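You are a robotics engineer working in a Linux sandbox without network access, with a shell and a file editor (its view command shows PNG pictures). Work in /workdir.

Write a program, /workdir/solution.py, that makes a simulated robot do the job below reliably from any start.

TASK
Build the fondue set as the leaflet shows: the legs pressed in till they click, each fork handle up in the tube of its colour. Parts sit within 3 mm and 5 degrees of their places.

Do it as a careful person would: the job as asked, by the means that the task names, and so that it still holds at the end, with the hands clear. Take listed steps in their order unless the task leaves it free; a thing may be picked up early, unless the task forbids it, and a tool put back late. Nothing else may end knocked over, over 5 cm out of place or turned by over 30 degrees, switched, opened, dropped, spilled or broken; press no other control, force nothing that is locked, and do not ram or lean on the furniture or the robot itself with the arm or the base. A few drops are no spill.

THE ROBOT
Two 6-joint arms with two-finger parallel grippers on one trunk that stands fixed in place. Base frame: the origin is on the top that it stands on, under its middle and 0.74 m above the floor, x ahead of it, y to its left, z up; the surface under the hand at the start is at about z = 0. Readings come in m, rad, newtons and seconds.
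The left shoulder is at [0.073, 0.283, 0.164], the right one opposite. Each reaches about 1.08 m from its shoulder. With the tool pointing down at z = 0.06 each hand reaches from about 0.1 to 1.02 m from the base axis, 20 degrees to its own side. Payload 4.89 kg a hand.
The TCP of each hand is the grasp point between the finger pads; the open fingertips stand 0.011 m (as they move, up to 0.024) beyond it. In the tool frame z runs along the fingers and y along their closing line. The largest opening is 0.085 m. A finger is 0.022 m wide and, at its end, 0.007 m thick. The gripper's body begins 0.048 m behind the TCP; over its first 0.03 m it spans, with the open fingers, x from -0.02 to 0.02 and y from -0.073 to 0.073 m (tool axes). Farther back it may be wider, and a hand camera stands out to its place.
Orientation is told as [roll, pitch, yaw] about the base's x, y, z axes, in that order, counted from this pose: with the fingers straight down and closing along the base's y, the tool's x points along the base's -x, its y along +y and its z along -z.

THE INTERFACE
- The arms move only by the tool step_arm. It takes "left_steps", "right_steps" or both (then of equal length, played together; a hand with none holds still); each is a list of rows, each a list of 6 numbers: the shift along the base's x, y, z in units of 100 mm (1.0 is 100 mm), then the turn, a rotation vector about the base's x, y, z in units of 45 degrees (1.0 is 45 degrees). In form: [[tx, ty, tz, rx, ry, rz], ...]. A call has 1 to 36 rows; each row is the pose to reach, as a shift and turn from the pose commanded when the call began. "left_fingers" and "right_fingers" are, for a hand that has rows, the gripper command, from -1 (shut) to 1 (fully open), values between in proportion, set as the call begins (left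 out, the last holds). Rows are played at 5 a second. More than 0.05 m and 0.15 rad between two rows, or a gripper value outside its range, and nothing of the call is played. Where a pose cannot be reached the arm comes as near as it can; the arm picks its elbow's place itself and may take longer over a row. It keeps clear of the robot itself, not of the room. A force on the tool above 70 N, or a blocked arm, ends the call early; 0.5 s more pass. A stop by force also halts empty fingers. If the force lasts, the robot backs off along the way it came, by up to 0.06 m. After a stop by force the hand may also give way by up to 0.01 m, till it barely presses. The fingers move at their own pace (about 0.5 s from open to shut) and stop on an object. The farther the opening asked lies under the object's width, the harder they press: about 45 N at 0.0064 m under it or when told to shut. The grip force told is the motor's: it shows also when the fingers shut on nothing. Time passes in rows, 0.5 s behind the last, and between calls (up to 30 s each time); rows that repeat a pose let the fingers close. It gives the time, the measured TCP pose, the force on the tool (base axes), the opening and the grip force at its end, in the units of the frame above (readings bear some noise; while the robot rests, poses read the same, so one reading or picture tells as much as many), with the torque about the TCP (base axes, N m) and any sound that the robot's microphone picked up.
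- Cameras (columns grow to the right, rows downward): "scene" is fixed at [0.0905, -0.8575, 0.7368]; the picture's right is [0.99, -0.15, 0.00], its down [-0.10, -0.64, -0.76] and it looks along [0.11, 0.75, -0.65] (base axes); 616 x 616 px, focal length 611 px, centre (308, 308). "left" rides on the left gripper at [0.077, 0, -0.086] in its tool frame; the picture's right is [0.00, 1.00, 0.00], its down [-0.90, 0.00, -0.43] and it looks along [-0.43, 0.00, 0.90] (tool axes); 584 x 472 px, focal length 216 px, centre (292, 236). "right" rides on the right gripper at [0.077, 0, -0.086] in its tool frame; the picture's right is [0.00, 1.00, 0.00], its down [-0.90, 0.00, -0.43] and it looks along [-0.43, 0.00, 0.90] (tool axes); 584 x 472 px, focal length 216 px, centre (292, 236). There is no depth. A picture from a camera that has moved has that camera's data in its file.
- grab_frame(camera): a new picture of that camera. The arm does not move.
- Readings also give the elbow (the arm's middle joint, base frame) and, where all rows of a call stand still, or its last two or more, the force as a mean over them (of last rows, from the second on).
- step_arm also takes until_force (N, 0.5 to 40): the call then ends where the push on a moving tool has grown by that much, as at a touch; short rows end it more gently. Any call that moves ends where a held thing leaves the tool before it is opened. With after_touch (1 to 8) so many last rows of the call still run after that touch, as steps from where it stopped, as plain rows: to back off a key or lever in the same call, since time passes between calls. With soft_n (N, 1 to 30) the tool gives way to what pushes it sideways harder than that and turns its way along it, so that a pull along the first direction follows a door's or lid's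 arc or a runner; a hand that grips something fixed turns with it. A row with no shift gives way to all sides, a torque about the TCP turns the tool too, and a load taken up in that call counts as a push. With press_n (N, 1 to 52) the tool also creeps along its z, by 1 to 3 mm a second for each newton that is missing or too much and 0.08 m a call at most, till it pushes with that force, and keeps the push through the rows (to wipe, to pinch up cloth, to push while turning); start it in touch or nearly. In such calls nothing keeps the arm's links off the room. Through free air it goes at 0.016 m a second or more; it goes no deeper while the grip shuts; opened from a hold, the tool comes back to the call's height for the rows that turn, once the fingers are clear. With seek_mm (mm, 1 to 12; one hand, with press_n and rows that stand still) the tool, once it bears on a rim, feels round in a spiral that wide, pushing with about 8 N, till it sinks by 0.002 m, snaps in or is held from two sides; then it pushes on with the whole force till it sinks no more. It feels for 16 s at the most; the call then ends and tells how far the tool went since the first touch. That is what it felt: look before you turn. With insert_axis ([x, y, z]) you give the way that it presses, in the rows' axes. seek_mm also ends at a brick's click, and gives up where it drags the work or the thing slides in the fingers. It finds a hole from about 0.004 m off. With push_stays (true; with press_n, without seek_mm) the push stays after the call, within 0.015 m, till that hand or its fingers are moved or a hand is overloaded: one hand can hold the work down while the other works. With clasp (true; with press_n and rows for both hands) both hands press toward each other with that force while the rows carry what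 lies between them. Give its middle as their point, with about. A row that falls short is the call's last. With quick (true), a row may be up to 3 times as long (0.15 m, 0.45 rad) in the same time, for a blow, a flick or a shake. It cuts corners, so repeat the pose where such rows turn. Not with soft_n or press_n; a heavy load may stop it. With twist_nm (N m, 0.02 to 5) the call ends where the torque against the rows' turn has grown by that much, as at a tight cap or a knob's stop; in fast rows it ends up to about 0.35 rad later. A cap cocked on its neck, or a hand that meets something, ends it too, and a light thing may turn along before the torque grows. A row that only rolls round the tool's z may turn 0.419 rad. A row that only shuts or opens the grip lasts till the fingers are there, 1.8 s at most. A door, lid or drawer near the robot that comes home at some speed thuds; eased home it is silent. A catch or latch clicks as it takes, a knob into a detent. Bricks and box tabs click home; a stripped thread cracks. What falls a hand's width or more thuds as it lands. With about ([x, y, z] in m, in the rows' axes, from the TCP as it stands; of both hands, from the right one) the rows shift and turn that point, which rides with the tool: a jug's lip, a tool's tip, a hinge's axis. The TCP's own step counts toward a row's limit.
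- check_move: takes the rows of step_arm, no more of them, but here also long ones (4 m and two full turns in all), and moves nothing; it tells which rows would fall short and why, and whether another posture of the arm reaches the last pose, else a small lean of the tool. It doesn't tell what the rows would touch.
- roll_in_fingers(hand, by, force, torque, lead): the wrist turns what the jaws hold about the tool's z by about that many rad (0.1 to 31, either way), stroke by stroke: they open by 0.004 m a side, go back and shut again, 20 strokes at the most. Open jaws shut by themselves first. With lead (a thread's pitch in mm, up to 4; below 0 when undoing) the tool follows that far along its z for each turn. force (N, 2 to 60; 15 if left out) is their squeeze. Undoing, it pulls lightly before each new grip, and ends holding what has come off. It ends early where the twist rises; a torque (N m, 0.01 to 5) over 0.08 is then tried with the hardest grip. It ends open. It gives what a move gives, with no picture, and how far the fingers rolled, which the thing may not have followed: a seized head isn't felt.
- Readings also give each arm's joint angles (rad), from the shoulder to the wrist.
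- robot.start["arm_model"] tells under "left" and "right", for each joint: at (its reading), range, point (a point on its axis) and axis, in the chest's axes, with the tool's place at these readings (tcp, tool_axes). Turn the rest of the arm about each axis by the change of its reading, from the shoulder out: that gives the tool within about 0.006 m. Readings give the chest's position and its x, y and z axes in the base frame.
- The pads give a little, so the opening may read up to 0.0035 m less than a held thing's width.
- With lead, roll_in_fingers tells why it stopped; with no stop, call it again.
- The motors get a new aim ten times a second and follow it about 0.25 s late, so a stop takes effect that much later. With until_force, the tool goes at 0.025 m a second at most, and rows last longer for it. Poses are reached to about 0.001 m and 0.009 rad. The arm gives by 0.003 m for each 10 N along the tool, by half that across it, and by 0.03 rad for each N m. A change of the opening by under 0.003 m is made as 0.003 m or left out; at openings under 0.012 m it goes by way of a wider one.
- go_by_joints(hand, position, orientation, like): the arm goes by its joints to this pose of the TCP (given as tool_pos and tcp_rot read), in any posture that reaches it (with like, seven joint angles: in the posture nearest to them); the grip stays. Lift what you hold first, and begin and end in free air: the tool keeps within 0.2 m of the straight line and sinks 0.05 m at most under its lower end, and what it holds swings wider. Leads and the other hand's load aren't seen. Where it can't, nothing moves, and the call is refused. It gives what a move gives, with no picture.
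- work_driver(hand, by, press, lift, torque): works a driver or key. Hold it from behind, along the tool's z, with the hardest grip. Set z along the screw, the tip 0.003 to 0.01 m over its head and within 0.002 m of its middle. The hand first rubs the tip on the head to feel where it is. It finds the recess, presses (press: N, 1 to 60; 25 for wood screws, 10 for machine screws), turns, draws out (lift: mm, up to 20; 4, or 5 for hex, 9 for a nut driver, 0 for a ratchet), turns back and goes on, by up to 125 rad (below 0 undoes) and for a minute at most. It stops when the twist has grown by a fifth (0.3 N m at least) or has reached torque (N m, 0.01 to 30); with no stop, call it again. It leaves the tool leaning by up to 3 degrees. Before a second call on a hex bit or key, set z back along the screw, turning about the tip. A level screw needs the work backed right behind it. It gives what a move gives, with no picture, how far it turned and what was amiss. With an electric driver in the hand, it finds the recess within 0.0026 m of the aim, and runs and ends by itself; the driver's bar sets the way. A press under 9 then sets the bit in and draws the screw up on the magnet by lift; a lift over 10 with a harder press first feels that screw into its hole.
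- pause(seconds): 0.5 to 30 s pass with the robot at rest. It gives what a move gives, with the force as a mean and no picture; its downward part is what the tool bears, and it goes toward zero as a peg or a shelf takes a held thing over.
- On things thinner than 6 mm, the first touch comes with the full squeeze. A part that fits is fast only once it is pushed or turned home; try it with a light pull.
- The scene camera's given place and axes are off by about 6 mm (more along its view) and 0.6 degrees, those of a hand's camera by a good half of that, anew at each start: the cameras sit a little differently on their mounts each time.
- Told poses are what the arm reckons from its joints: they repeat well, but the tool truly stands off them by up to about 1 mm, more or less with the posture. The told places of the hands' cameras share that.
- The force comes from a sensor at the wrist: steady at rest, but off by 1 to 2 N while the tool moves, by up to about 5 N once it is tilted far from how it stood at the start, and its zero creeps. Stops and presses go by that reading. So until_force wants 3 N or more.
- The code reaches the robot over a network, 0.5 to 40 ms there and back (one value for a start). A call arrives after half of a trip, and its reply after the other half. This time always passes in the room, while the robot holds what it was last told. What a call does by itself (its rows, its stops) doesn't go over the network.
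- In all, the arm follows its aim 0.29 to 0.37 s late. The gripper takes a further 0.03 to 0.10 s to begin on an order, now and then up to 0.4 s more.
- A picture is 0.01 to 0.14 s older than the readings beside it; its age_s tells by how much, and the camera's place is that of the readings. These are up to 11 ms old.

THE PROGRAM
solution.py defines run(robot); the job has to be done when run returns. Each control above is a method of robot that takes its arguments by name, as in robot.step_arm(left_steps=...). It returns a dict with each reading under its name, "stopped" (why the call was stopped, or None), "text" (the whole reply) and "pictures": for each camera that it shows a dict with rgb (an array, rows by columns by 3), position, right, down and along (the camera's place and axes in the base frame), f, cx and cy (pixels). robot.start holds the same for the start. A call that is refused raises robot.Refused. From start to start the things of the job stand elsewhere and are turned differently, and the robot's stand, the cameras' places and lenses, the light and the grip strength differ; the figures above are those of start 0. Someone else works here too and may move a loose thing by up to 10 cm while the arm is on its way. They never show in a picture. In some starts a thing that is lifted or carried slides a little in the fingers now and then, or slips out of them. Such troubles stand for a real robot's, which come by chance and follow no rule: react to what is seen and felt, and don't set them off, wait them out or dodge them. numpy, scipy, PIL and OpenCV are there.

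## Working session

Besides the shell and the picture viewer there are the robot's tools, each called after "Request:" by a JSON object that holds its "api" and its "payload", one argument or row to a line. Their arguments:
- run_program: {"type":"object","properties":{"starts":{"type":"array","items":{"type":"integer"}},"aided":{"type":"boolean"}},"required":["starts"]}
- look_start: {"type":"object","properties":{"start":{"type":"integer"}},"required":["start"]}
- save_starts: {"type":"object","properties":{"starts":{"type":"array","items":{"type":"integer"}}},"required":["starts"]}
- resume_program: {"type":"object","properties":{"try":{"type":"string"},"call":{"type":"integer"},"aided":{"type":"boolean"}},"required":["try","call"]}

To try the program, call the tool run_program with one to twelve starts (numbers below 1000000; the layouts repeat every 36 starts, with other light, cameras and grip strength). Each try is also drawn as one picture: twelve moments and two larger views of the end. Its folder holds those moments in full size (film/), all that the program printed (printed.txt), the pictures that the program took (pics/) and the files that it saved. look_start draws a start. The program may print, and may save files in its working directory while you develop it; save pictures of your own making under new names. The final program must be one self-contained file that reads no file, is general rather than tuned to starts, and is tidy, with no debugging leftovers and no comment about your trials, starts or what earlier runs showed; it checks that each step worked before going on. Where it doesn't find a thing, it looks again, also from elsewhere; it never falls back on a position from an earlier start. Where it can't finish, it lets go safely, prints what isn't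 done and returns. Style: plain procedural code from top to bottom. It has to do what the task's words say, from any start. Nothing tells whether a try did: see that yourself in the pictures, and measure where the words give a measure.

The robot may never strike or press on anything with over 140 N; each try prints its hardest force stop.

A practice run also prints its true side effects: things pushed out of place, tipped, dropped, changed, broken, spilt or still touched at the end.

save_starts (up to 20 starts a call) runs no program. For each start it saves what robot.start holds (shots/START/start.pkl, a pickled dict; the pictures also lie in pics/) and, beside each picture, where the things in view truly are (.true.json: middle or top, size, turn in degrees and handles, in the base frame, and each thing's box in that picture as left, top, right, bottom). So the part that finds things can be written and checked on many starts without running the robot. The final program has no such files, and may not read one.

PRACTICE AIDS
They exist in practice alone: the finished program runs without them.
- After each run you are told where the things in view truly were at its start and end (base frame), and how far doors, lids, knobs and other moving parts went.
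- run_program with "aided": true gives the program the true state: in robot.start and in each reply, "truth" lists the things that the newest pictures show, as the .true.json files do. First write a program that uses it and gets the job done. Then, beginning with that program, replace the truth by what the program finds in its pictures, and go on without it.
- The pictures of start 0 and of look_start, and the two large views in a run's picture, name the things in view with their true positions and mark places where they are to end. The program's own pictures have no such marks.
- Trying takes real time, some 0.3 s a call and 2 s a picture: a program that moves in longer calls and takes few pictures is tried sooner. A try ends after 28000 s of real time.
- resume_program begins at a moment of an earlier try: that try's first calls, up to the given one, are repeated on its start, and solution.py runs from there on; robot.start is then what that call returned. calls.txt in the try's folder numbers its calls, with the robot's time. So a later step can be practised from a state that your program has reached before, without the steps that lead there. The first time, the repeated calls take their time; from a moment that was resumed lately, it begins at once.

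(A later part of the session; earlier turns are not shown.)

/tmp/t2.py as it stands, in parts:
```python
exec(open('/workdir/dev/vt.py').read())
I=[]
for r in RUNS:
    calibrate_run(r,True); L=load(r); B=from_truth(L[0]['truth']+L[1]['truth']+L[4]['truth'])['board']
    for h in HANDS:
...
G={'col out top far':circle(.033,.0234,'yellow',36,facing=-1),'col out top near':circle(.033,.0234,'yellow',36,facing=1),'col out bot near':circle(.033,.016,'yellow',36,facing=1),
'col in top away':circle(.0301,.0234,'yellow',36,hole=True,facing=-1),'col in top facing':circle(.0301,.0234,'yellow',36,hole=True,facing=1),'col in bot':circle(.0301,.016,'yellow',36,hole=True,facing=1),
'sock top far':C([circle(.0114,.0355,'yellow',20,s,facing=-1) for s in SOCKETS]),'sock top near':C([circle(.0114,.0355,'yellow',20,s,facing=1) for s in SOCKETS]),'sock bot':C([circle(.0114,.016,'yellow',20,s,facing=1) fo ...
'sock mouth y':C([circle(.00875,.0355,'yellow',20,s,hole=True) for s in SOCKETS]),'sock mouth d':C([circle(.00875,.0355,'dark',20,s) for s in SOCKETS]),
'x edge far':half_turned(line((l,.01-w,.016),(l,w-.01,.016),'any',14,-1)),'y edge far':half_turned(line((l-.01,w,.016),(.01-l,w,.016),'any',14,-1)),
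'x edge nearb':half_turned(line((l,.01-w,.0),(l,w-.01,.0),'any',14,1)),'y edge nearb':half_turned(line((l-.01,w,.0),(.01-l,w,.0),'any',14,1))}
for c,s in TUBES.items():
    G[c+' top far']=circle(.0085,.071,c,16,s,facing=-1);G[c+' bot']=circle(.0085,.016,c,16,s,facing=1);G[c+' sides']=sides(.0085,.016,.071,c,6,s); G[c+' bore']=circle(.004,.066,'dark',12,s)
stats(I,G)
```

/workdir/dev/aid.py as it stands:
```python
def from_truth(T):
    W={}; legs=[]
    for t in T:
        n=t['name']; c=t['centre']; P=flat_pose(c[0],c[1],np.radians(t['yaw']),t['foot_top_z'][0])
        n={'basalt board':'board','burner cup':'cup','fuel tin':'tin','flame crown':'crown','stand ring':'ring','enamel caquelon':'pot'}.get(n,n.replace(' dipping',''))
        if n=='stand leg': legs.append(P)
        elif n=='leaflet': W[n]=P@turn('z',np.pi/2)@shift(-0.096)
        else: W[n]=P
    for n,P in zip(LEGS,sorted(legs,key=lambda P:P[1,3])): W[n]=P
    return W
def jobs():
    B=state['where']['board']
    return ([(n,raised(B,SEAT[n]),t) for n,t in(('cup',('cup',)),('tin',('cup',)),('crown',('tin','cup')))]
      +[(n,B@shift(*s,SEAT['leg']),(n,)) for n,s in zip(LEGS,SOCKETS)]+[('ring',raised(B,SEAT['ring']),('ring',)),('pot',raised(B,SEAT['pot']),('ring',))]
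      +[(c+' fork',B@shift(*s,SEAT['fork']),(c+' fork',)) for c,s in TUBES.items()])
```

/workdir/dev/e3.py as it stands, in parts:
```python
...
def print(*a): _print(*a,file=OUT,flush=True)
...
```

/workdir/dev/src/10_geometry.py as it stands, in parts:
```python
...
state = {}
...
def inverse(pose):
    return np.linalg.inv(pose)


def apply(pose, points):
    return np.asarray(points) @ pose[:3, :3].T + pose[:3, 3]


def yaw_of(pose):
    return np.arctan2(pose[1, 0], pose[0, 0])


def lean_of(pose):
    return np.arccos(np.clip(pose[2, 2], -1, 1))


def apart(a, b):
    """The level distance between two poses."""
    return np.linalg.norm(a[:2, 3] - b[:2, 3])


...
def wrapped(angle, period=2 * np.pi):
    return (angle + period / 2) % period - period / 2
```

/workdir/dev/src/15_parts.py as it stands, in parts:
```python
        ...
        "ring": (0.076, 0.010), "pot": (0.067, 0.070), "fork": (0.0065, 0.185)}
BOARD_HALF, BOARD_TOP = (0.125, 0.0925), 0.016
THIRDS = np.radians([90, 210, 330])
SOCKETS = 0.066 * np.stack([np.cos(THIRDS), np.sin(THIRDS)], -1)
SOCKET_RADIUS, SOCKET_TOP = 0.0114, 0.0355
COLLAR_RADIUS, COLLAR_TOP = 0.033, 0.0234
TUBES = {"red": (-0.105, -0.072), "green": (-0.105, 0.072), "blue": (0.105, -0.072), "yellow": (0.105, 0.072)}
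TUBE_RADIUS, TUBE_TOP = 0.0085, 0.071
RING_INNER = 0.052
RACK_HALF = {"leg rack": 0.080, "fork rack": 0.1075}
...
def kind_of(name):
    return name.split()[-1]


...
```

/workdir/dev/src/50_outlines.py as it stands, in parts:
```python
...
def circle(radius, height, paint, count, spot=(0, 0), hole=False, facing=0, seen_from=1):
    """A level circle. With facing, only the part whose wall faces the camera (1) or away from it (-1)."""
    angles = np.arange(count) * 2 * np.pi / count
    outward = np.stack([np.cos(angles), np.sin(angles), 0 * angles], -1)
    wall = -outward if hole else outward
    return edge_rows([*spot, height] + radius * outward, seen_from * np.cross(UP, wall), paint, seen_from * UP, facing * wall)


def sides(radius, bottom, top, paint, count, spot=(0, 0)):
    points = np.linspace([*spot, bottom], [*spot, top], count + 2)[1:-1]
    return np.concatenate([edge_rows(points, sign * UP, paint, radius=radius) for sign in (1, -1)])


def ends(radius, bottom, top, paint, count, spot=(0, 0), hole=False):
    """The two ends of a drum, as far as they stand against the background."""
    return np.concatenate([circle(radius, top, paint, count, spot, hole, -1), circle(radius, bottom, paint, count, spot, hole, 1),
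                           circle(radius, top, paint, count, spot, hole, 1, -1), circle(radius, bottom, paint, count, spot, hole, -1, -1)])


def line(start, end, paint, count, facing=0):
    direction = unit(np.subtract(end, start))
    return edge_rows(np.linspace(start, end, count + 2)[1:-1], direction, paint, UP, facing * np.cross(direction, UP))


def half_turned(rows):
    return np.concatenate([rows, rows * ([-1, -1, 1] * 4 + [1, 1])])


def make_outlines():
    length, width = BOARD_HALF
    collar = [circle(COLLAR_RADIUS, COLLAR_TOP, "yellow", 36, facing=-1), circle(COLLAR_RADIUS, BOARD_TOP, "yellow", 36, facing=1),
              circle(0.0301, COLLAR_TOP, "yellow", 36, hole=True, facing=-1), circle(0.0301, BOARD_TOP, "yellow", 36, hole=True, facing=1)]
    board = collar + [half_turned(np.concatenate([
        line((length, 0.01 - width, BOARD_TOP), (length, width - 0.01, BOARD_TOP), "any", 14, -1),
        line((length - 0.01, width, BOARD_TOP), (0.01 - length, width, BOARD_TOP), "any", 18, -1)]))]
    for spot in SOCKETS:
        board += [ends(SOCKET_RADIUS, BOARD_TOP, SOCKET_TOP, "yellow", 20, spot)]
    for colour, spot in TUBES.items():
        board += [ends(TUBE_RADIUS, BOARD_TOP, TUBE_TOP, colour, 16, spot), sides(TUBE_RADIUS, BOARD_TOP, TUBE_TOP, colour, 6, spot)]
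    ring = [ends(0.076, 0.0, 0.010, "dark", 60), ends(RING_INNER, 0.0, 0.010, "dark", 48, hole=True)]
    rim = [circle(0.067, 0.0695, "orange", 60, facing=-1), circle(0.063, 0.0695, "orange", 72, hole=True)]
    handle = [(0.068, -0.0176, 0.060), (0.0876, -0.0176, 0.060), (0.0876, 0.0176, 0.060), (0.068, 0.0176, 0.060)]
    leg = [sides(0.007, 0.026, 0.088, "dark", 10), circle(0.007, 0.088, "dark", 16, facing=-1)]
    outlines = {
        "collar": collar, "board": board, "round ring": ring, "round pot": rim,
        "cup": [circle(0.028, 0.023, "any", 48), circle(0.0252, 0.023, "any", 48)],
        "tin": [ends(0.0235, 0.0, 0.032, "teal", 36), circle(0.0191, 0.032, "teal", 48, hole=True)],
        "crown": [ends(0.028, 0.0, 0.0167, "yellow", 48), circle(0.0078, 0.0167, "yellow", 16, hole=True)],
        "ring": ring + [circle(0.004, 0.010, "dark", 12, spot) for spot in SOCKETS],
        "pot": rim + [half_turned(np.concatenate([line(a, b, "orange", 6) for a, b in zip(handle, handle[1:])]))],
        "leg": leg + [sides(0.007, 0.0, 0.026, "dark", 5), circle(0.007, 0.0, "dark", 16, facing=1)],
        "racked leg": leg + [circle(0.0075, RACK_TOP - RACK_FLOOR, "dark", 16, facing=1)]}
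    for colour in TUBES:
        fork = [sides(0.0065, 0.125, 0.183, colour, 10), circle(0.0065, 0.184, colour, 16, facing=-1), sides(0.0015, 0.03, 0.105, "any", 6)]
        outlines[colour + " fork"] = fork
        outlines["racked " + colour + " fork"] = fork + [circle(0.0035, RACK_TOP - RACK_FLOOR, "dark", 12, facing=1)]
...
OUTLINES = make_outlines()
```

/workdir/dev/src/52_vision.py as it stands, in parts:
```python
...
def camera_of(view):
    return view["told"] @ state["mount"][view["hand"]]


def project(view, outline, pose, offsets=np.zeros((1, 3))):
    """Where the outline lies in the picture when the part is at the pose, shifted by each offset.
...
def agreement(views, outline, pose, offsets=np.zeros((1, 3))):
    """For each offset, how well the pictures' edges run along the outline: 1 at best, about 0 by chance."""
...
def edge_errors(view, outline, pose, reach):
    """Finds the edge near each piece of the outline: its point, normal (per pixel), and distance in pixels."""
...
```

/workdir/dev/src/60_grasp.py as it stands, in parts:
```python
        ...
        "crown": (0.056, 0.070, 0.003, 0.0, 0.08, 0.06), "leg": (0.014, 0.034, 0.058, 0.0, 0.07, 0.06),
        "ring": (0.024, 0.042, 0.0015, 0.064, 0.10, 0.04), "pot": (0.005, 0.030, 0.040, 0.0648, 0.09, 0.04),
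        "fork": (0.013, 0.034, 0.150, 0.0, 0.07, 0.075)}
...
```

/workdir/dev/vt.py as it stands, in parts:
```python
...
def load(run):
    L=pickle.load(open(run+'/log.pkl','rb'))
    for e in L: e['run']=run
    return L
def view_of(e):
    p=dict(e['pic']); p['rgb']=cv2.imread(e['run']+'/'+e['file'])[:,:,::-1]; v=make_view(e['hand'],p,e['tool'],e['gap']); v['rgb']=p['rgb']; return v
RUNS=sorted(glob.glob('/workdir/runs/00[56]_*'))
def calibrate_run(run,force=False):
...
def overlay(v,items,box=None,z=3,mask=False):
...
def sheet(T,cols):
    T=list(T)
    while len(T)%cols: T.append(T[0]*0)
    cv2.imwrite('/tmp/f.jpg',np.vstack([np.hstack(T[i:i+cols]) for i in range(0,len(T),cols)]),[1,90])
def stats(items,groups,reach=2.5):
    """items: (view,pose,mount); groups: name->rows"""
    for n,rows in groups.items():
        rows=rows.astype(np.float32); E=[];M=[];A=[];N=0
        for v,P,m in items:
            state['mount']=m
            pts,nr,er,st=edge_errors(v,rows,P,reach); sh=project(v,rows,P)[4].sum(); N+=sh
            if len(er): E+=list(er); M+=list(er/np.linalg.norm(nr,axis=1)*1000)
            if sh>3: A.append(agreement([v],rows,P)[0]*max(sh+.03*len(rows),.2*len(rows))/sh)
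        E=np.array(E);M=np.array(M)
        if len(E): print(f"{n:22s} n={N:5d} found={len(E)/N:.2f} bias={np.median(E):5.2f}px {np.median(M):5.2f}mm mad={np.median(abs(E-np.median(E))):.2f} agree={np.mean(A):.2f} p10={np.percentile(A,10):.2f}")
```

```bash
cd /workdir; python - <<'E'
f='dev/vt.py'; s=open(f).read()
s=s[:s.index('def stats')]+'''def stats(items,groups,reach=2.5):
    """items: (view,pose,mount); groups: name->rows"""
    for n,rows in groups.items():
        rows=rows.astype(np.float32); E=[];J=[];A=[];N=0
        for v,P,m in items:
            state['mount']=m
            pts,nr,er,st=edge_errors(v,rows,P,reach); sh=project(v,rows,P)[4].sum(); N+=sh
            loc=nr@(inverse(P)@camera_of(v))[:3,:3].T
            if len(er): E+=list(er); J+=list(np.c_[np.linalg.norm(loc[:,:2],axis=1),loc[:,2]]/1000)
            if sh>3: A.append(agreement([v],rows,P)[0]*max(sh+.03*len(rows),.2*len(rows))/sh)
        E=np.array(E);J=np.array(J)
        if len(E)>5:
            r=least_squares(lambda x:np.r_[E-J@x,.3*x[1]],[0,0],loss='cauchy',f_scale=.4)
            print(f"{n:20s} n={N:5d} fnd={len(E)/N:.2f} bias={np.median(E):5.2f}px dr={r.x[0]:5.2f} dz={r.x[1]:5.2f} mad={np.median(abs(r.fun)):.2f} agree={np.mean(A):.2f} p10={np.percentile(A,10):.2f}")
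'''
open(f,'w').write(s)
f='/tmp/t2.py'; s=open(f).read()
s=s.replace("; G[c+' bore']=circle(.004,.066,'dark',12,s)","").replace('.0085','.0081').replace('calibrate_run(r,True)','calibrate_run(r)')
open(f,'w').write(s)
E
OPENBLAS_NUM_THREADS=1 python /tmp/t2.py
```

```text
col out top far      n= 1053 fnd=0.99 bias= 0.09px dr= 0.12 dz= 0.00 mad=0.32 agree=0.83 p10=0.74
col out top near     n=  459 fnd=1.00 bias= 0.07px dr= 0.17 dz= 0.92 mad=0.48 agree=0.77 p10=0.58
col out bot near     n=  459 fnd=0.99 bias=-0.25px dr= 0.04 dz= 4.21 mad=0.45 agree=0.79 p10=0.57
col in top away      n=  490 fnd=0.99 bias= 0.34px dr= 0.25 dz=-0.29 mad=0.53 agree=0.68 p10=0.42
col in top facing    n= 1022 fnd=0.81 bias= 1.28px dr= 1.14 dz=-1.30 mad=0.73 agree=0.20 p10=-0.05
col in bot           n= 1022 fnd=1.00 bias= 0.80px dr= 0.80 dz=-0.39 mad=0.37 agree=0.86 p10=0.81
sock top far         n= 1475 fnd=0.98 bias= 0.09px dr= 0.05 dz= 0.30 mad=0.38 agree=0.83 p10=0.70
sock top near        n= 1045 fnd=0.83 bias=-0.02px dr=-0.14 dz=-0.48 mad=0.48 agree=0.49 p10=0.27
sock bot             n= 1045 fnd=0.93 bias=-0.42px dr=-0.55 dz=-0.32 mad=0.25 agree=0.33 p10=0.15
sock mouth y         n= 2520 fnd=0.76 bias= 0.57px dr= 0.45 dz=-0.06 mad=0.67 agree=0.17 p10=-0.00
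sock mouth d         n= 2520 fnd=1.00 bias=-0.21px dr=-0.16 dz= 0.67 mad=0.39 agree=0.88 p10=0.83
x edge far           n= 1075 fnd=0.95 bias=-0.29px dr=-0.35 dz= 0.08 mad=0.35 agree=0.33 p10=0.21
y edge far           n= 1169 fnd=0.97 bias=-0.25px dr=-0.02 dz=-0.63 mad=0.31 agree=0.39 p10=0.25
red top far          n=  271 fnd=1.00 bias= 0.23px dr= 0.08 dz= 0.41 mad=0.37 agree=0.93 p10=0.89
red bot              n=  321 fnd=0.94 bias=-0.28px dr= 0.00 dz= 0.76 mad=0.20 agree=0.47 p10=0.21
red sides            n=  451 fnd=1.00 bias=-0.01px dr= 0.00 dz=-0.00 mad=0.26 agree=0.90 p10=0.83
green top far        n=  272 fnd=1.00 bias= 0.14px dr= 0.13 dz= 0.23 mad=0.41 agree=0.80 p10=0.68
green bot            n=  327 fnd=0.80 bias=-0.27px dr=-0.16 dz= 0.36 mad=0.16 agree=0.16 p10=0.04
green sides          n=  447 fnd=1.00 bias=-0.01px dr= 0.01 dz=-0.00 mad=0.24 agree=0.68 p10=0.60
blue top far         n=  281 fnd=1.00 bias= 0.28px dr= 0.27 dz= 0.14 mad=0.33 agree=0.92 p10=0.91
blue bot             n=  326 fnd=0.98 bias=-0.26px dr= 0.00 dz= 0.65 mad=0.21 agree=0.61 p10=0.35
blue sides           n=  460 fnd=1.00 bias= 0.02px dr= 0.03 dz= 0.00 mad=0.26 agree=0.87 p10=0.78
yellow top far       n=  297 fnd=1.00 bias= 0.03px dr= 0.51 dz=-0.52 mad=0.74 agree=0.91 p10=0.88
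yellow bot           n=  327 fnd=0.98 bias=-0.13px dr= 0.06 dz= 0.55 mad=0.22 agree=0.75 p10=0.58
yellow sides         n=  466 fnd=1.00 bias= 0.10px dr= 0.14 dz=-0.00 mad=0.43 agree=0.90 p10=0.88
```

```bash
cd /workdir; python - <<'E'
f='dev/src/50_outlines.py'; s=open(f).read()
s=s.replace('''    collar = [circle(COLLAR_RADIUS, COLLAR_TOP, "yellow", 36, facing=-1), circle(COLLAR_RADIUS, BOARD_TOP, "yellow", 36, facing=1),
              circle(0.0301, COLLAR_TOP, "yellow", 36, hole=True, facing=-1), circle(0.0301, BOARD_TOP, "yellow", 36, hole=True, facing=1)]
''','''    collar = [circle(COLLAR_RADIUS, COLLAR_TOP, "yellow", 36), circle(0.0298, COLLAR_TOP, "yellow", 36, hole=True, facing=-1),
              circle(0.0293, BOARD_TOP, "yellow", 36, hole=True, facing=1)]
''')
s=s.replace('''[ends(SOCKET_RADIUS, BOARD_TOP, SOCKET_TOP, "yellow", 20, spot)]''','''[circle(SOCKET_RADIUS, SOCKET_TOP, "yellow", 20, spot, facing=-1), circle(0.0086, SOCKET_TOP, "dark", 14, spot),
                  circle(0.0109, BOARD_TOP, "yellow", 14, spot, facing=1)]''')
s=s.replace("sides(TUBE_RADIUS, BOARD_TOP, TUBE_TOP, colour, 6, spot)","sides(TUBE_RADIUS, BOARD_TOP, TUBE_TOP, colour, 8, spot)")
open(f,'w').write(s)
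f='dev/src/15_parts.py'; s=open(f).read()
s=s.replace("0.0085, 0.071","0.0082, 0.0713").replace("(0.125, 0.0925), 0.016","(0.1248, 0.0923), 0.0163")
open(f,'w').write(s)
E
cat >> dev/vt.py <<'E'
def true_pose(e,name,near=None):
    W=from_truth(e['truth']); k=kind_of(name)
    C=[P for n,P in W.items() if n==name or k=='leg' and kind_of(n)=='leg']
    return min(C,key=lambda P:apart(P,e['tool'])) if C else None
def triples(kind):
    for r in RUNS:
        calibrate_run(r); L=load(r)
        for i,e in enumerate(L[:-3]):
            if e['tag'].startswith('pick') and kind_of(e['tag'])==kind and L[i+1]['tag'].startswith('at') and L[i+2]['tag'].startswith('lifted') and not (r.endswith('start1') and i>53):
                n=e['tag'][5:]; P=true_pose(L[i+1],n)
                if P is not None: yield n,P,L[i:i+5]
E
cat > /tmp/t3.py <<'E'
exec(open('/workdir/dev/vt.py').read())
for r in RUNS: calibrate_run(r,True)
C=np.concatenate
def dr(r,a,b,p,n=40): return {'top far':circle(r,b,p,n,facing=-1),'top near':circle(r,b,p,n,facing=1),'bot near':circle(r,a,p,n,facing=1)}
GG={'cup':{**dr(.028,0,.023,'any'),'in away':circle(.0252,.023,'any',40,hole=True,facing=-1),'in facing':circle(.0252,.023,'any',40,hole=True,facing=1),'floor':circle(.025,.004,'any',40,hole=True,facing=1)},
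'tin':{**dr(.0235,0,.032,'teal'),'white':circle(.0191,.032,'teal',40,hole=True)},
'crown':{**dr(.028,0,.0167,'yellow'),'tn any':circle(.0275,.0167,'any',40,facing=1),'hole away':circle(.0078,.0167,'yellow',20,hole=True,facing=-1),'hole facing':circle(.0078,.0167,'yellow',20,hole=True,facing=1),'hole bot':circle(.0078,.013,'yellow',20,hole=True,facing=1)},
'ring':{**dr(.076,0,.01,'dark'),'in away':circle(.052,.01,'dark',40,hole=True,facing=-1),'in bot':circle(.052,.0,'dark',40,hole=True,facing=1),'holes':C([circle(.004,.01,'dark',12,s) for s in SOCKETS])},
'pot':{**dr(.067,0,.0695,'orange'),'in away':circle(.063,.0695,'orange',60,hole=True,facing=-1),'in facing':circle(.063,.0695,'orange',60,hole=True,facing=1),'hend':half_turned(line((.0876,-.017,.06),(.0876,.017,.06),'orange',6,-1)),'hside':half_turned(C([line((.068,-.0176,.06),(.0876,-.0176,.06),'orange',6,-1),line((.0876,.0176,.06),(.068,.0176,.06),'orange',6,-1)]))}}
for k,G in GG.items():
    I=[];D=[];H=[]
    for n,P,E in triples(k):
        V=[view_of(e) for e in E[:3]]; sl=[.003,.003,0,0,0,.05 if k in('ring','pot') else 0]
        Q=fit(V[:2],OUTLINES[k],P,sl); I+=[(v,Q,dict(state['mount'])) for v in V[:2]]
        a,b=[fit([v],OUTLINES[k],P,sl) for v in V[:2]]; R=E[1]['tool'][:3,:3]
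        held=fit(V[2:],OUTLINES[k],E[2]['tool']@inverse(E[1]['tool'])@Q,[.003,.003,.003,.03,.03,sl[5]])
        h=inverse(E[2]['tool'])@held; h0=inverse(E[1]['tool'])@Q
        print(k,E[0]['run'][-7:],'vs truth',(Q-P)[:2,3]*1e3,'%.1f'%np.degrees(wrapped(yaw_of(Q)-yaw_of(P))),'at-pick',((b-a)[:3,3]@R)[:2]*1e3,'held',h[:3,3]*1e3,'d',(h-h0)[:3,3]*1e3,'tilt %.1f'%np.degrees(lean_of(held)),np.array([agreement([v],OUTLINES[k],X)[0] for v,X in zip(V,(a,b,held))]))
    stats(I,G)
E
OPENBLAS_NUM_THREADS=1 python /tmp/t3.py | cut -c1-175
```

```text
_start16 left 3 board [-0.45  0.64] 0.19 mount [1.8  0.74 1.49] [0.13 0.11 0.06] [0.66 0.65 0.63]
_start16 right 3 board [0.55 0.47] 0.23 mount [ 2.36  2.54 -1.36] [-0.13  0.29  0.12] [0.62 0.67 0.67]
6_start0 left 3 board [ 0.12 -0.7 ] -0.37 mount [-0.69 -1.88  1.65] [-0.38  0.04 -0.05] [0.65 0.69 0.65]
6_start0 right 3 board [ 0.39 -1.12] -0.1 mount [-0.72 -1.33  1.77] [0.27 0.04 0.03] [0.66 0.7  0.68]
6_start1 left 3 board [ 0.74 -0.51] -0.04 mount [-1.24  0.93  2.65] [ 0.29 -0.22 -0.06] [0.68 0.71 0.67]
6_start1 right 3 board [-0.65 -0.29] -0.3 mount [-1.13 -1.23 -0.73] [-0.12 -0.11  0.01] [0.64 0.68 0.67]
_start13 left 3 board [ 2.13 -0.78] -0.31 mount [-1.64 -1.18  3.33] [0.33 0.14 0.06] [0.62 0.61 0.61]
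_start13 right 3 board [ 0.79 -0.65] -0.34 mount [-0.91  2.51  0.02] [-0.28  0.12  0.08] [0.58 0.67 0.65]
6_start2 left 3 board [-0.89 -0.35] -0.38 mount [-0.54 -1.65 -7.34] [ 0.27 -0.01 -0.12] [0.67 0.7  0.7 ]
6_start2 right 3 board [-0.53 -0.58] 0.14 mount [ 3.87 -0.77 -4.58] [-0.22  0.15 -0.04] [0.67 0.72 0.7 ]
6_start4 left 3 board [-0.69 -1.46] -0.25 mount [ 0.12 -1.95 -1.58] [-0.1  -0.14 -0.1 ] [0.67 0.72 0.7 ]
6_start4 right 3 board [-0.81  0.42] -0.22 mount [-3.76 -4.61  4.02] [-0.27 -0.12 -0.01] [0.71 0.74 0.7 ]
6_start9 left 3 board [-0.2   0.47] -0.27 mount [-3.32  0.73 -2.13] [0.11 0.06 0.19] [0.7  0.72 0.69]
6_start9 right 3 board [ 1.62 -0.39] 0.0 mount [1.6  0.09 0.94] [-0.48  0.   -0.05] [0.71 0.72 0.68]
cup start16 vs truth [0.47 0.46] 0.0 at-pick [-0.65 -0.05] held [ 0.94  1.26 30.96] d [ 0.26  0.67 -0.34] tilt 2.3 [0.71 0.63 0.45]
cup _start0 vs truth [-1.62 -0.33] 0.0 at-pick [-0.77  0.46] held [ 5.86 -0.42 31.74] d [ 0.87 -0.24 -1.45] tilt 1.7 [0.64 0.56 0.61]
cup _start1 vs truth [ 0.57 -1.11] 0.0 at-pick [-0.06 -0.32] held [-0.19 -0.66 30.17] d [ 0.91 -0.56 -1.53] tilt 0.1 [0.75 0.7  0.75]
cup start13 vs truth [0.95 0.11] 0.0 at-pick [-0.23  0.27] held [ 0.32 -0.77 30.05] d [ 1.29  0.15 -1.45] tilt 0.5 [0.65 0.69 0.58]
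cup _start2 vs truth [ 0.45 -0.58] 0.0 at-pick [-0.93  0.13] held [ 0.08  1.16 31.25] d [0.9  0.95 0.25] tilt 2.4 [0.66 0.51 0.43]
cup _start4 vs truth [-0.75 -1.37] 0.0 at-pick [-0.09  0.12] held [-0.31  0.25 31.76] d [0.8  1.6  0.06] tilt 1.5 [0.64 0.54 0.52]
cup _start9 vs truth [2.15 0.64] 0.0 at-pick [1.62 0.25] held [-0.93  0.07 29.54] d [ 0.79 -0.15 -1.65] tilt 0.4 [0.71 0.49 0.58]
top far              n=  344 fnd=1.00 bias= 0.30px dr= 0.16 dz= 0.46 mad=0.37 agree=0.64 p10=0.40
top near             n=  216 fnd=0.99 bias= 0.14px dr= 0.31 dz= 0.91 mad=0.29 agree=0.80 p10=0.61
bot near             n=  216 fnd=0.89 bias=-0.31px dr= 0.15 dz= 1.67 mad=0.38 agree=0.36 p10=0.20
in away              n=  223 fnd=1.00 bias=-0.24px dr=-0.33 dz= 0.57 mad=0.41 agree=0.54 p10=0.41
in facing            n=  337 fnd=1.00 bias=-0.29px dr= 0.00 dz= 0.74 mad=0.49 agree=0.64 p10=0.44
floor                n=  336 fnd=0.97 bias= 0.54px dr= 0.17 dz=-0.51 mad=0.39 agree=0.48 p10=0.38
tin start16 vs truth [0.68 0.7 ] 0.0 at-pick [-0.27  0.17] held [-9.45  0.77 45.41] d [ 0.06 -0.14  0.1 ] tilt 0.5 [0.78 0.7  0.6 ]
tin _start0 vs truth [-0.22  0.09] 0.0 at-pick [-0.67  0.39] held [-0.46  0.77 44.59] d [-0.06  1.07 -0.31] tilt 0.7 [0.81 0.79 0.78]
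tin _start1 vs truth [-0.71 -0.2 ] 0.0 at-pick [-0.24 -0.01] held [ 7.61  0.55 45.75] d [-1.05  0.19  0.36] tilt 1.6 [0.72 0.64 0.77]
tin start13 vs truth [-0.81  0.13] 0.0 at-pick [-0.09 -0.19] held [ 8.23  0.12 46.39] d [-0.33 -0.44  0.57] tilt 0.7 [0.82 0.77 0.81]
tin _start2 vs truth [-0.91 -0.68] 0.0 at-pick [-0.33  0.22] held [ 1.1   0.24 44.44] d [ 0.   -0.2   0.14] tilt 1.1 [0.73 0.65 0.64]
tin _start4 vs truth [-1.17 -1.24] 0.0 at-pick [-0.31 -0.4 ] held [ 0.54  0.54 45.13] d [2.31 0.1  0.93] tilt 0.4 [ 0.81  0.73 -0.09]
tin _start9 vs truth [-0.44 -0.06] 0.0 at-pick [-0.52 -0.06] held [-0.28 -0.47 44.68] d [-0.8   0.02 -0.32] tilt 0.8 [0.81 0.7  0.65]
top far              n=  332 fnd=1.00 bias=-1.13px dr=-0.64 dz=-0.49 mad=0.24 agree=0.69 p10=0.55
top near             n=  228 fnd=0.53 bias= 0.32px dr= 0.36 dz= 1.43 mad=0.70 agree=0.40 p10=0.25
bot near             n=  228 fnd=0.95 bias=-0.33px dr=-0.09 dz= 0.70 mad=0.26 agree=0.66 p10=0.35
white                n=  560 fnd=1.00 bias=-0.23px dr=-0.15 dz= 0.21 mad=0.18 agree=0.87 p10=0.81
crown start16 vs truth [0.38 1.11] 0.0 at-pick [ 0.29 -0.25] held [-1.39  0.75 23.74] d [-0.54 -0.2   0.83] tilt 0.6 [0.67 0.57 0.62]
crown _start0 vs truth [-0.37 -0.08] 0.0 at-pick [-0.44 -0.07] held [-0.13 -0.23 23.98] d [-0.65 -0.4   0.78] tilt 0.6 [0.65 0.47 0.67]
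crown _start1 vs truth [-1.09  0.13] 0.0 at-pick [-0.76  0.24] held [-0.01 -0.72 23.34] d [-0.54 -0.69  0.74] tilt 0.2 [0.63 0.54 0.62]
crown start13 vs truth [ 1.41 -1.02] 0.0 at-pick [-0.4  -0.72] held [ 3.9   0.95 25.51] d [-1.02 -1.02  1.  ] tilt 0.5 [0.48 0.24 0.46]
crown _start4 vs truth [-1.84 -2.15] 0.0 at-pick [-0.57 -0.61] held [-1.91 -0.87 23.  ] d [-0.03  1.56  0.6 ] tilt 0.7 [0.61 0.43 0.57]
crown _start9 vs truth [ 0.09 -0.51] 0.0 at-pick [0.33 0.3 ] held [-5.86  0.43 25.26] d [-0.9   0.64  1.47] tilt 0.6 [0.75 0.6  0.64]
top far              n=  300 fnd=1.00 bias=-0.35px dr=-0.54 dz= 0.37 mad=0.28 agree=0.78 p10=0.62
top near             n=  180 fnd=0.88 bias=-0.23px dr=-0.10 dz= 0.14 mad=0.57 agree=0.54 p10=0.19
bot near             n=  180 fnd=0.93 bias=-0.84px dr=-1.10 dz=-1.84 mad=0.39 agree=0.37 p10=0.15
tn any               n=  180 fnd=0.99 bias=-0.24px dr=-0.20 dz= 0.08 mad=0.50 agree=0.56 p10=0.38
hole away            n=  112 fnd=1.00 bias= 0.49px dr= 0.14 dz= 0.56 mad=0.29 agree=0.64 p10=0.46
hole facing          n=  128 fnd=0.88 bias= 0.33px dr= 0.03 dz=-0.81 mad=0.32 agree=0.50 p10=0.23
hole bot             n=  128 fnd=0.95 bias=-1.13px dr=-0.15 dz= 1.31 mad=0.29 agree=0.68 p10=0.57
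ring start16 vs truth [-0.09  0.34] -0.3 at-pick [0.05 0.35] held [-0.33 66.26 25.07] d [-0.74  1.59 -0.73] tilt 0.3 [0.69 0.59 0.49]
ring _start0 vs truth [-0.51 -0.5 ] -0.3 at-pick [-0.36 -0.08] held [ -0.66 -66.19  25.43] d [-1.46 -1.47  0.06] tilt 0.2 [0.71 0.63 0.47]
ring _start1 vs truth [ 0.65 -0.67] 0.6 at-pick [-0.12 -0.42] held [ -0.38 -66.75  25.31] d [ 0.58 -2.88 -0.29] tilt 0.2 [0.7  0.65 0.51]
ring start13 vs truth [1.71 0.26] -0.8 at-pick [0.01 0.18] held [-1.31 66.56 25.48] d [-0.16  1.53  0.28] tilt 0.2 [0.71 0.6  0.49]
ring _start2 vs truth [-0.57 -1.1 ] -0.4 at-pick [-0.32  0.14] held [-0.01 65.41 25.21] d [-1.42  1.87  0.38] tilt 0.4 [0.69 0.66 0.48]
ring _start4 vs truth [ 0.5  -0.14] -0.4 at-pick [ 0.27 -0.45] held [ 0.5  66.15 25.35] d [0.67 2.01 0.15] tilt 0.5 [0.72 0.64 0.6 ]
ring _start9 vs truth [-0.06  0.17] -0.3 at-pick [-0.3   0.12] held [-0.42 66.23 25.  ] d [-0.91  1.73 -0.4 ] tilt 0.4 [0.73 0.66 0.5 ]
top far              n=  351 fnd=0.98 bias=-0.22px dr=-0.01 dz=-0.25 mad=0.23 agree=0.88 p10=0.81
top near             n=  132 fnd=0.78 bias= 0.89px dr= 0.38 dz=-1.47 mad=0.40 agree=0.16 p10=-0.36
bot near             n=  132 fnd=1.00 bias=-0.10px dr= 0.02 dz= 0.93 mad=0.22 agree=0.87 p10=0.81
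in away              n=  186 fnd=0.81 bias= 0.43px dr= 0.46 dz=-0.88 mad=0.83 agree=0.40 p10=0.24
in bot               n=  300 fnd=0.84 bias= 0.49px dr= 0.18 dz= 0.23 mad=1.22 agree=0.46 p10=0.35
holes                n=  439 fnd=1.00 bias=-0.03px dr= 0.03 dz= 0.29 mad=0.26 agree=0.92 p10=0.89
pot start16 vs truth [0.23 0.32] -0.7 at-pick [ 0.06 -0.44] held [  1.36 -61.22  66.17] d [2.07 3.68 2.37] tilt 2.7 [0.74 0.51 0.48]
pot _start0 vs truth [-0.28 -0.22] -0.2 at-pick [-0.   -0.47] held [  2.5  -61.66  65.71] d [2.29 3.73 1.78] tilt 2.7 [0.68 0.49 0.51]
pot _start1 vs truth [ 0.29 -0.72] 0.8 at-pick [-0.35 -0.8 ] held [ 23.35 -61.73  58.7 ] d [-1.49  2.93  1.46] tilt 1.5 [0.74 0.41 0.54]
pot start13 vs truth [-0.24 -1.82] -0.4 at-pick [-0.07 -0.08] held [  0.01 -65.8   63.18] d [-0.68  1.08 -0.86] tilt 0.9 [0.74 0.49 0.27]
pot _start2 vs truth [-0.17 -0.14] 0.1 at-pick [-0.47  0.67] held [-1.61 60.65 63.89] d [-2.03 -4.06 -0.78] tilt 3.4 [0.8  0.7  0.41]
pot _start4 vs truth [-0.69  0.83] -0.5 at-pick [ 0.14 -0.53] held [  0.23 -59.84  66.14] d [-0.6   4.11  2.1 ] tilt 2.9 [0.77 0.37 0.46]
pot _start9 vs truth [ 0.74 -0.65] -0.5 at-pick [-0.02  0.79] held [ 1.41 61.99 66.42] d [ 1.97 -2.3   2.33] tilt 2.5 [0.78 0.64 0.56]
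top far              n=  289 fnd=0.83 bias= 0.22px dr=-0.16 dz= 0.37 mad=0.39 agree=0.50 p10=0.22
top near             n=  153 fnd=0.78 bias=-0.33px dr=-0.08 dz= 0.71 mad=0.51 agree=0.48 p10=-0.03
bot near             n=  156 fnd=0.07 bias=-2.19px dr=-2.44 dz=-0.36 mad=0.23 agree=0.01 p10=-0.00
in away              n=  242 fnd=0.95 bias=-0.19px dr=-0.20 dz= 0.42 mad=0.34 agree=0.83 p10=0.66
in facing            n=  437 fnd=0.97 bias=-0.33px dr=-0.05 dz= 0.43 mad=0.33 agree=0.73 p10=0.52
hend                 n=  106 fnd=1.00 bias= 0.08px dr=-0.14 dz= 0.47 mad=0.30 agree=0.62 p10=0.43
hside                n=  129 fnd=0.91 bias= 0.01px dr=-0.22 dz= 0.49 mad=0.21 agree=0.65 p10=0.28
```

```bash
cd /workdir; cat > /tmp/t4.py <<'E'
exec(open('/workdir/dev/vt.py').read())
T=[]
for n,P,E in list(triples('ring'))[:1]:
    calibrate_run(E[0]['run'])
    V=[view_of(e) for e in E[:3]]; Q=fit(V[:1],OUTLINES['ring'],P,[.003,.003,0,0,0,.05])
    T.append(overlay(V[0],[(OUTLINES['ring'],Q)],(800,700),z=4)); T.append(overlay(V[1],[(OUTLINES['ring'],Q)],(800,700),z=2.5))
sheet(T,2)
E
OPENBLAS_NUM_THREADS=1 python /tmp/t4.py
```

```text
(no output)
```

View /tmp/f.jpg

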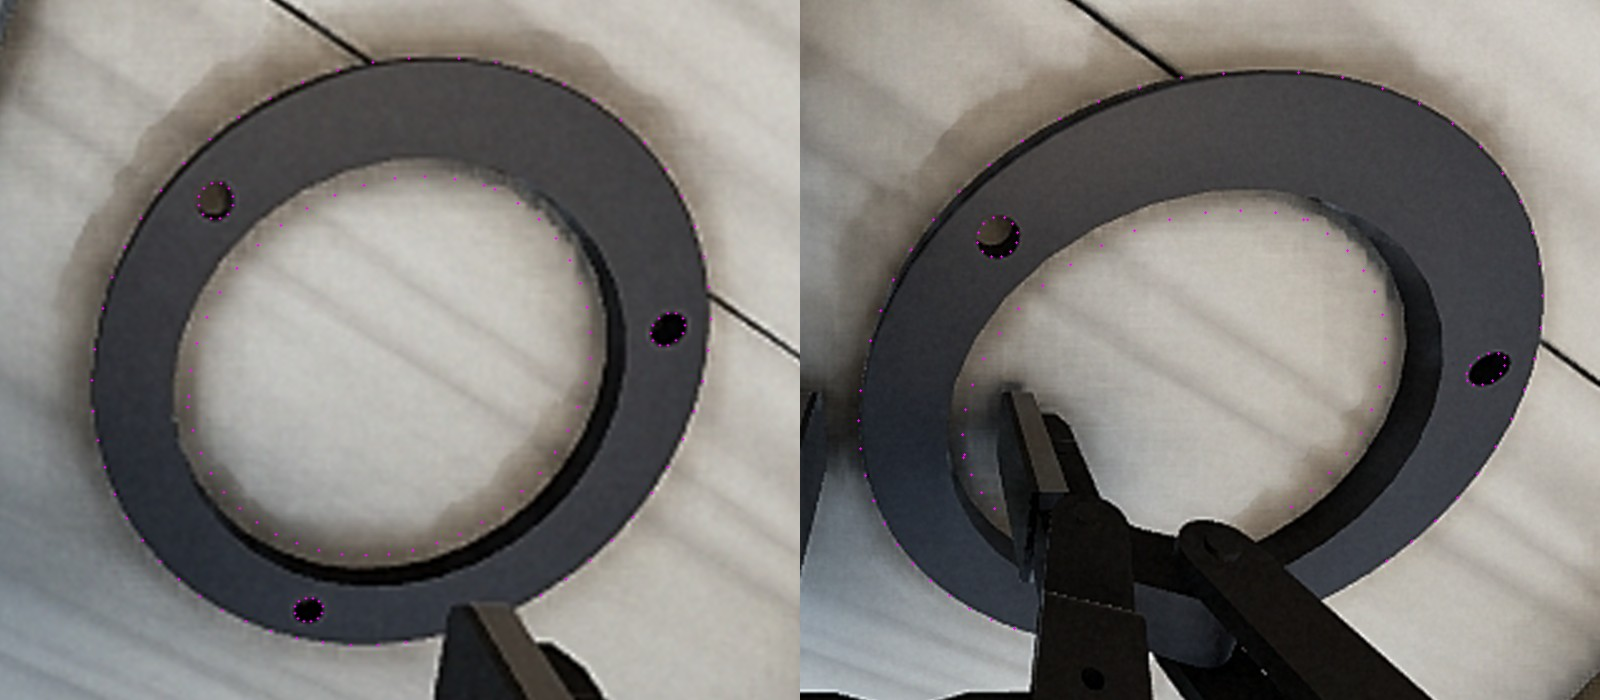

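```bash
cd /workdir; python - <<'E'
f='dev/src/50_outlines.py'; s=open(f).read()
s=s.replace('ends(0.076, 0.0, 0.010, "dark", 60), ends(RING_INNER, 0.0, 0.010, "dark", 48, hole=True)','ends(0.076, 0.0006, 0.010, "dark", 60), ends(RING_INNER, 0.0006, 0.010, "dark", 48, hole=True)')
s=s.replace('circle(0.067, 0.0695, "orange", 60, facing=-1), circle(0.063, 0.0695, "orange", 72, hole=True)','circle(0.0669, 0.070, "orange", 60, facing=-1), circle(0.0631, 0.070, "orange", 72, hole=True)')
s=s.replace('[(0.068, -0.0176, 0.060), (0.0876, -0.0176, 0.060), (0.0876, 0.0176, 0.060), (0.068, 0.0176, 0.060)]','[(0.068, -0.0174, 0.0605), (0.0875, -0.0174, 0.0605), (0.0875, 0.0174, 0.0605), (0.068, 0.0174, 0.0605)]')
s=s.replace('[circle(0.028, 0.023, "any", 48), circle(0.0252, 0.023, "any", 48)]','[circle(0.0282, 0.0237, "any", 48), circle(0.0253, 0.0237, "any", 48), circle(0.025, 0.0036, "any", 36, hole=True, facing=1)]')
s=s.replace('[ends(0.0235, 0.0, 0.032, "teal", 36), circle(0.0191, 0.032, "teal", 48, hole=True)]','[ends(0.0231, 0.0004, 0.0313, "teal", 36), circle(0.019, 0.0322, "teal", 48, hole=True)]')
s=s.replace('[ends(0.028, 0.0, 0.0167, "yellow", 48), circle(0.0078, 0.0167, "yellow", 16, hole=True)]','[ends(0.0275, 0.0, 0.017, "yellow", 48), ends(0.0078, 0.0143, 0.017, "yellow", 16, hole=True)]')
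open(f,'w').write(s)
E
sed -i 's/RING_INNER = 0.052/RING_INNER = 0.056/' dev/src/15_parts.py
sed -i 's/"ring": (0.024, 0.042, 0.0015, 0.064/"ring": (0.021, 0.040, 0.0015, 0.066/' dev/src/60_grasp.py
cat > /tmp/t5.py <<'E'
exec(open('/workdir/dev/vt.py').read())
C=np.concatenate
I=[]
for n,P,E in triples('ring'):
    V=[view_of(e) for e in E[:2]]; Q=fit(V,OUTLINES['ring'],P,[.003,.003,0,0,0,.05]); I+=[(v,Q,dict(state['mount'])) for v in V]
stats(I,{'in away':circle(.056,.01,'dark',40,hole=True,facing=-1),'in bot':circle(.056,.0006,'dark',40,hole=True,facing=1)})
I=[];I2=[];T=[]
for n,P,E in triples('leg'):
    V=[view_of(e) for e in E[:3]]; sl=[.003,.003,0,.02,.02,0]; o=OUTLINES['racked leg']
    Q=fit(V[:2],o,P,sl); I+=[(v,Q,dict(state['mount'])) for v in V[:2]]
    h0=inverse(E[1]['tool'])@Q; held=fit(V[2:],OUTLINES['leg'],E[2]['tool']@h0,[.002,.002,.002,.01,.01,0],pivot=E[2]['tool']); h=inverse(E[2]['tool'])@held; I2.append((V[2],held,dict(state['mount'])))
    if len(I2)%3==1: print(E[0]['run'][-7:],(Q-P)[:2,3]*1e3,'lean %.1f'%np.degrees(lean_of(Q)),'held d',(h-h0)[:3,3]*1e3,'y %.1f lean %.1f'%(h[1,3]*1e3,np.degrees(lean_of(held))),np.array([agreement([v],oo,X)[0] for v,X,oo in zip(V,(Q,Q,held),(o,o,OUTLINES['leg']))]))
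    if len(I2) in(2,14): T+=[overlay(V[0],[(o,Q)],(220,480),4),overlay(V[1],[(o,Q)],(220,480),4),overlay(V[2],[(OUTLINES['leg'],held)],(220,480),4)]
G={'s lo':sides(.007,.026,.05,'dark',5),'s hi':sides(.007,.05,.085,'dark',5),'top':circle(.007,.088,'dark',16,facing=-1),'hole':circle(.0075,.024,'dark',16,facing=1)}
stats(I,G); stats(I2,{'bot':circle(.007,0,'dark',16,facing=1),'top':G['top'],'s':sides(.007,0,.026,'dark',5)})
T+=[T[0]*0]*2
I=[];I2=[]
for n,P,E in triples('fork'):
    V=[view_of(e) for e in E[:3]]; sl=[.005,.005,0,.04,.04,0]; o=OUTLINES['racked '+n]
    Q=fit(V[:2],o,P,sl,reaches=(8,6,4,3,2,1.5)); 
    if n[0]=='b': I+=[(v,Q,dict(state['mount'])) for v in V[:2]]
    h0=inverse(E[1]['tool'])@Q; held=fit(V[2:],OUTLINES[n],E[2]['tool']@h0,[.002,.004,.002,.03,.01,0],pivot=E[2]['tool'],reaches=(8,6,4,3,2,1.5)); h=inverse(E[2]['tool'])@held; I2.append(0)
    t=[t for t in E[1]['truth'] if t['name'].startswith(n[:3]) and 'fork' in t['name']][0]
    if len(I2)%2==1: print(n[:4],E[0]['run'][-7:],(apply(Q,[0,0,.0925])[:2]-P[:2,3])*1e3,'lean %.1f'%np.degrees(lean_of(Q)),t['tilt'],'held d',(h-h0)[:3,3]*1e3,'y %.1f lean %.1f'%(h[1,3]*1e3,np.degrees(lean_of(held))),np.array([agreement([v],oo,X)[0] for v,X,oo in zip(V,(Q,Q,held),(o,o,OUTLINES[n]))]))
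    if len(I2) in(3,14): T+=[overlay(V[0],[(o,Q)],(220,480),4),overlay(V[1],[(o,Q)],(220,480),3.3),overlay(V[2],[(OUTLINES[n],held)],(220,480),3.3)]
G={f's{z}':sides(.0065,z/1e3-.005,z/1e3+.005,'blue',3) for z in range(105,185,10)}; G.update(top=circle(.0065,.184,'blue',16,facing=-1),hole=circle(.0035,.024,'dark',12,facing=1),holef=circle(.0035,.024,'dark',12),shaft=sides(.0015,.03,.1,'any',6))
stats(I,G)
sheet(T,8)
E
OPENBLAS_NUM_THREADS=1 python /tmp/t5.py | cut -c1-175
```

```text
in away              n=  172 fnd=0.92 bias= 0.20px dr= 0.14 dz= 0.05 mad=0.19 agree=0.71 p10=0.48
in bot               n=  316 fnd=0.96 bias= 0.21px dr= 0.24 dz= 0.08 mad=0.20 agree=0.78 p10=0.63
start16 [0.46 0.79] lean 0.2 held d [-0.49 -1.09  0.23] y 0.2 lean 0.3 [0.88 0.88 0.85]
_start0 [0.35 0.05] lean 0.1 held d [-1.31 -0.56  0.57] y -0.3 lean 0.3 [0.89 0.88 0.79]
_start1 [ 0.54 -0.67] lean 0.1 held d [-0.74 -0.44  0.49] y -0.5 lean 0.4 [0.92 0.89 0.82]
start13 [ 1.92 -1.09] lean 0.6 held d [-0.37  0.17  0.14] y 0.0 lean 0.8 [0.88 0.85 0.77]
_start2 [ 0.32 -1.78] lean 0.2 held d [-1.27  0.83  0.71] y -0.2 lean 0.4 [0.92 0.92 0.79]
_start4 [ 0.09 -0.58] lean 0.6 held d [-0.8  -0.04  0.08] y -0.5 lean 0.8 [0.93 0.87 0.85]
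_start9 [1.99 1.43] lean 0.4 held d [-0.5   0.89  0.19] y -0.3 lean 0.5 [0.9  0.89 0.78]
s lo                 n=  420 fnd=1.00 bias=-0.15px dr=-0.12 dz= 0.00 mad=0.12 agree=0.96 p10=0.95
s hi                 n=  420 fnd=1.00 bias=-0.22px dr=-0.14 dz= 0.00 mad=0.15 agree=0.97 p10=0.94
top                  n=  362 fnd=0.93 bias=-0.09px dr=-0.23 dz= 0.41 mad=0.16 agree=0.81 p10=0.70
hole                 n=  309 fnd=1.00 bias=-0.03px dr=-0.09 dz=-0.26 mad=0.10 agree=0.97 p10=0.95
bot                  n=  155 fnd=0.98 bias=-0.05px dr=-0.21 dz=-0.61 mad=0.05 agree=0.93 p10=0.91
top                  n=  109 fnd=0.83 bias=-0.03px dr=-0.18 dz= 0.20 mad=0.19 agree=0.70 p10=0.55
s                    n=  210 fnd=1.00 bias=-0.16px dr=-0.11 dz= 0.00 mad=0.12 agree=0.95 p10=0.93
red  start16 [-1.27  0.5 ] lean 0.4 0 held d [ 0.   -0.95 -0.  ] y -0.5 lean 0.6 [0.77 0.35 0.44]
blue start16 [-1.2   0.09] lean 2.8 2 held d [-0.21  2.72 -0.15] y 0.7 lean 2.9 [0.55 0.51 0.45]
red  _start0 [-0.86 -0.99] lean 0.3 0 held d [-0.19  0.1  -0.2 ] y -0.3 lean 0.5 [0.71 0.42 0.43]
blue _start0 [-0.93 -0.1 ] lean 0.3 0 held d [-0.16 -0.01 -0.02] y -0.2 lean 0.3 [0.6  0.46 0.57]
red  _start1 [-0.41 -0.67] lean 1.9 2 held d [ 0.   -0.98  0.  ] y -0.3 lean 1.2 [0.8  0.48 0.2 ]
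gree start13 [0.77 0.65] lean 0.5 0 held d [ 0.1  -1.77  0.14] y -1.1 lean 0.5 [0.42 0.35 0.48]
yell start13 [ 0.78 -0.43] lean 0.6 0 held d [-0.19 -0.89 -0.19] y -1.8 lean 0.7 [0.8  0.57 0.45]
gree _start2 [-0.28 -1.87] lean 0.1 0 held d [-0.25  1.14 -0.27] y -0.5 lean 0.2 [0.49 0.31 0.33]
red  _start4 [-0.08  0.18] lean 0.6 0 held d [ 0.    1.05 -0.  ] y 0.5 lean 0.5 [0.83 0.56 0.43]
blue _start4 [-1.03  0.48] lean 0.7 0 held d [-0.01 -0.26 -0.05] y 1.6 lean 0.7 [0.65 0.59 0.58]
red  _start9 [-0.01  0.78] lean 0.3 0 held d [-0.32  0.39 -0.24] y 1.9 lean 0.5 [0.79 0.65 0.47]
blue _start9 [-0.57  0.48] lean 0.5 0 held d [-0.24  0.95 -0.23] y 1.4 lean 0.7 [0.64 0.55 0.59]
s115                 n=   72 fnd=0.36 bias=-0.84px dr=-0.56 dz= 0.00 mad=0.38 agree=0.07 p10=0.00
s125                 n=   72 fnd=0.67 bias=-0.79px dr=-0.62 dz=-0.00 mad=0.36 agree=0.17 p10=0.01
s135                 n=   72 fnd=0.88 bias=-0.62px dr=-0.53 dz= 0.00 mad=0.32 agree=0.23 p10=0.06
s145                 n=   72 fnd=0.89 bias=-0.60px dr=-0.49 dz= 0.00 mad=0.23 agree=0.29 p10=0.17
s155                 n=   72 fnd=0.82 bias=-0.54px dr=-0.36 dz= 0.00 mad=0.26 agree=0.32 p10=0.06
s165                 n=   72 fnd=0.81 bias=-0.45px dr=-0.33 dz= 0.00 mad=0.22 agree=0.38 p10=0.10
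s175                 n=   72 fnd=0.93 bias=-0.47px dr=-0.27 dz= 0.00 mad=0.32 agree=0.51 p10=0.11
top                  n=  100 fnd=1.00 bias=-0.16px dr=-0.32 dz= 0.41 mad=0.26 agree=0.86 p10=0.77
hole                 n=   64 fnd=1.00 bias=-0.00px dr=-0.08 dz=-0.35 mad=0.15 agree=0.92 p10=0.88
holef                n=  144 fnd=0.98 bias=-0.01px dr=-0.03 dz=-0.17 mad=0.18 agree=0.81 p10=0.73
shaft                n=  144 fnd=1.00 bias= 0.25px dr= 0.27 dz=-0.00 mad=0.27 agree=0.64 p10=0.48
```

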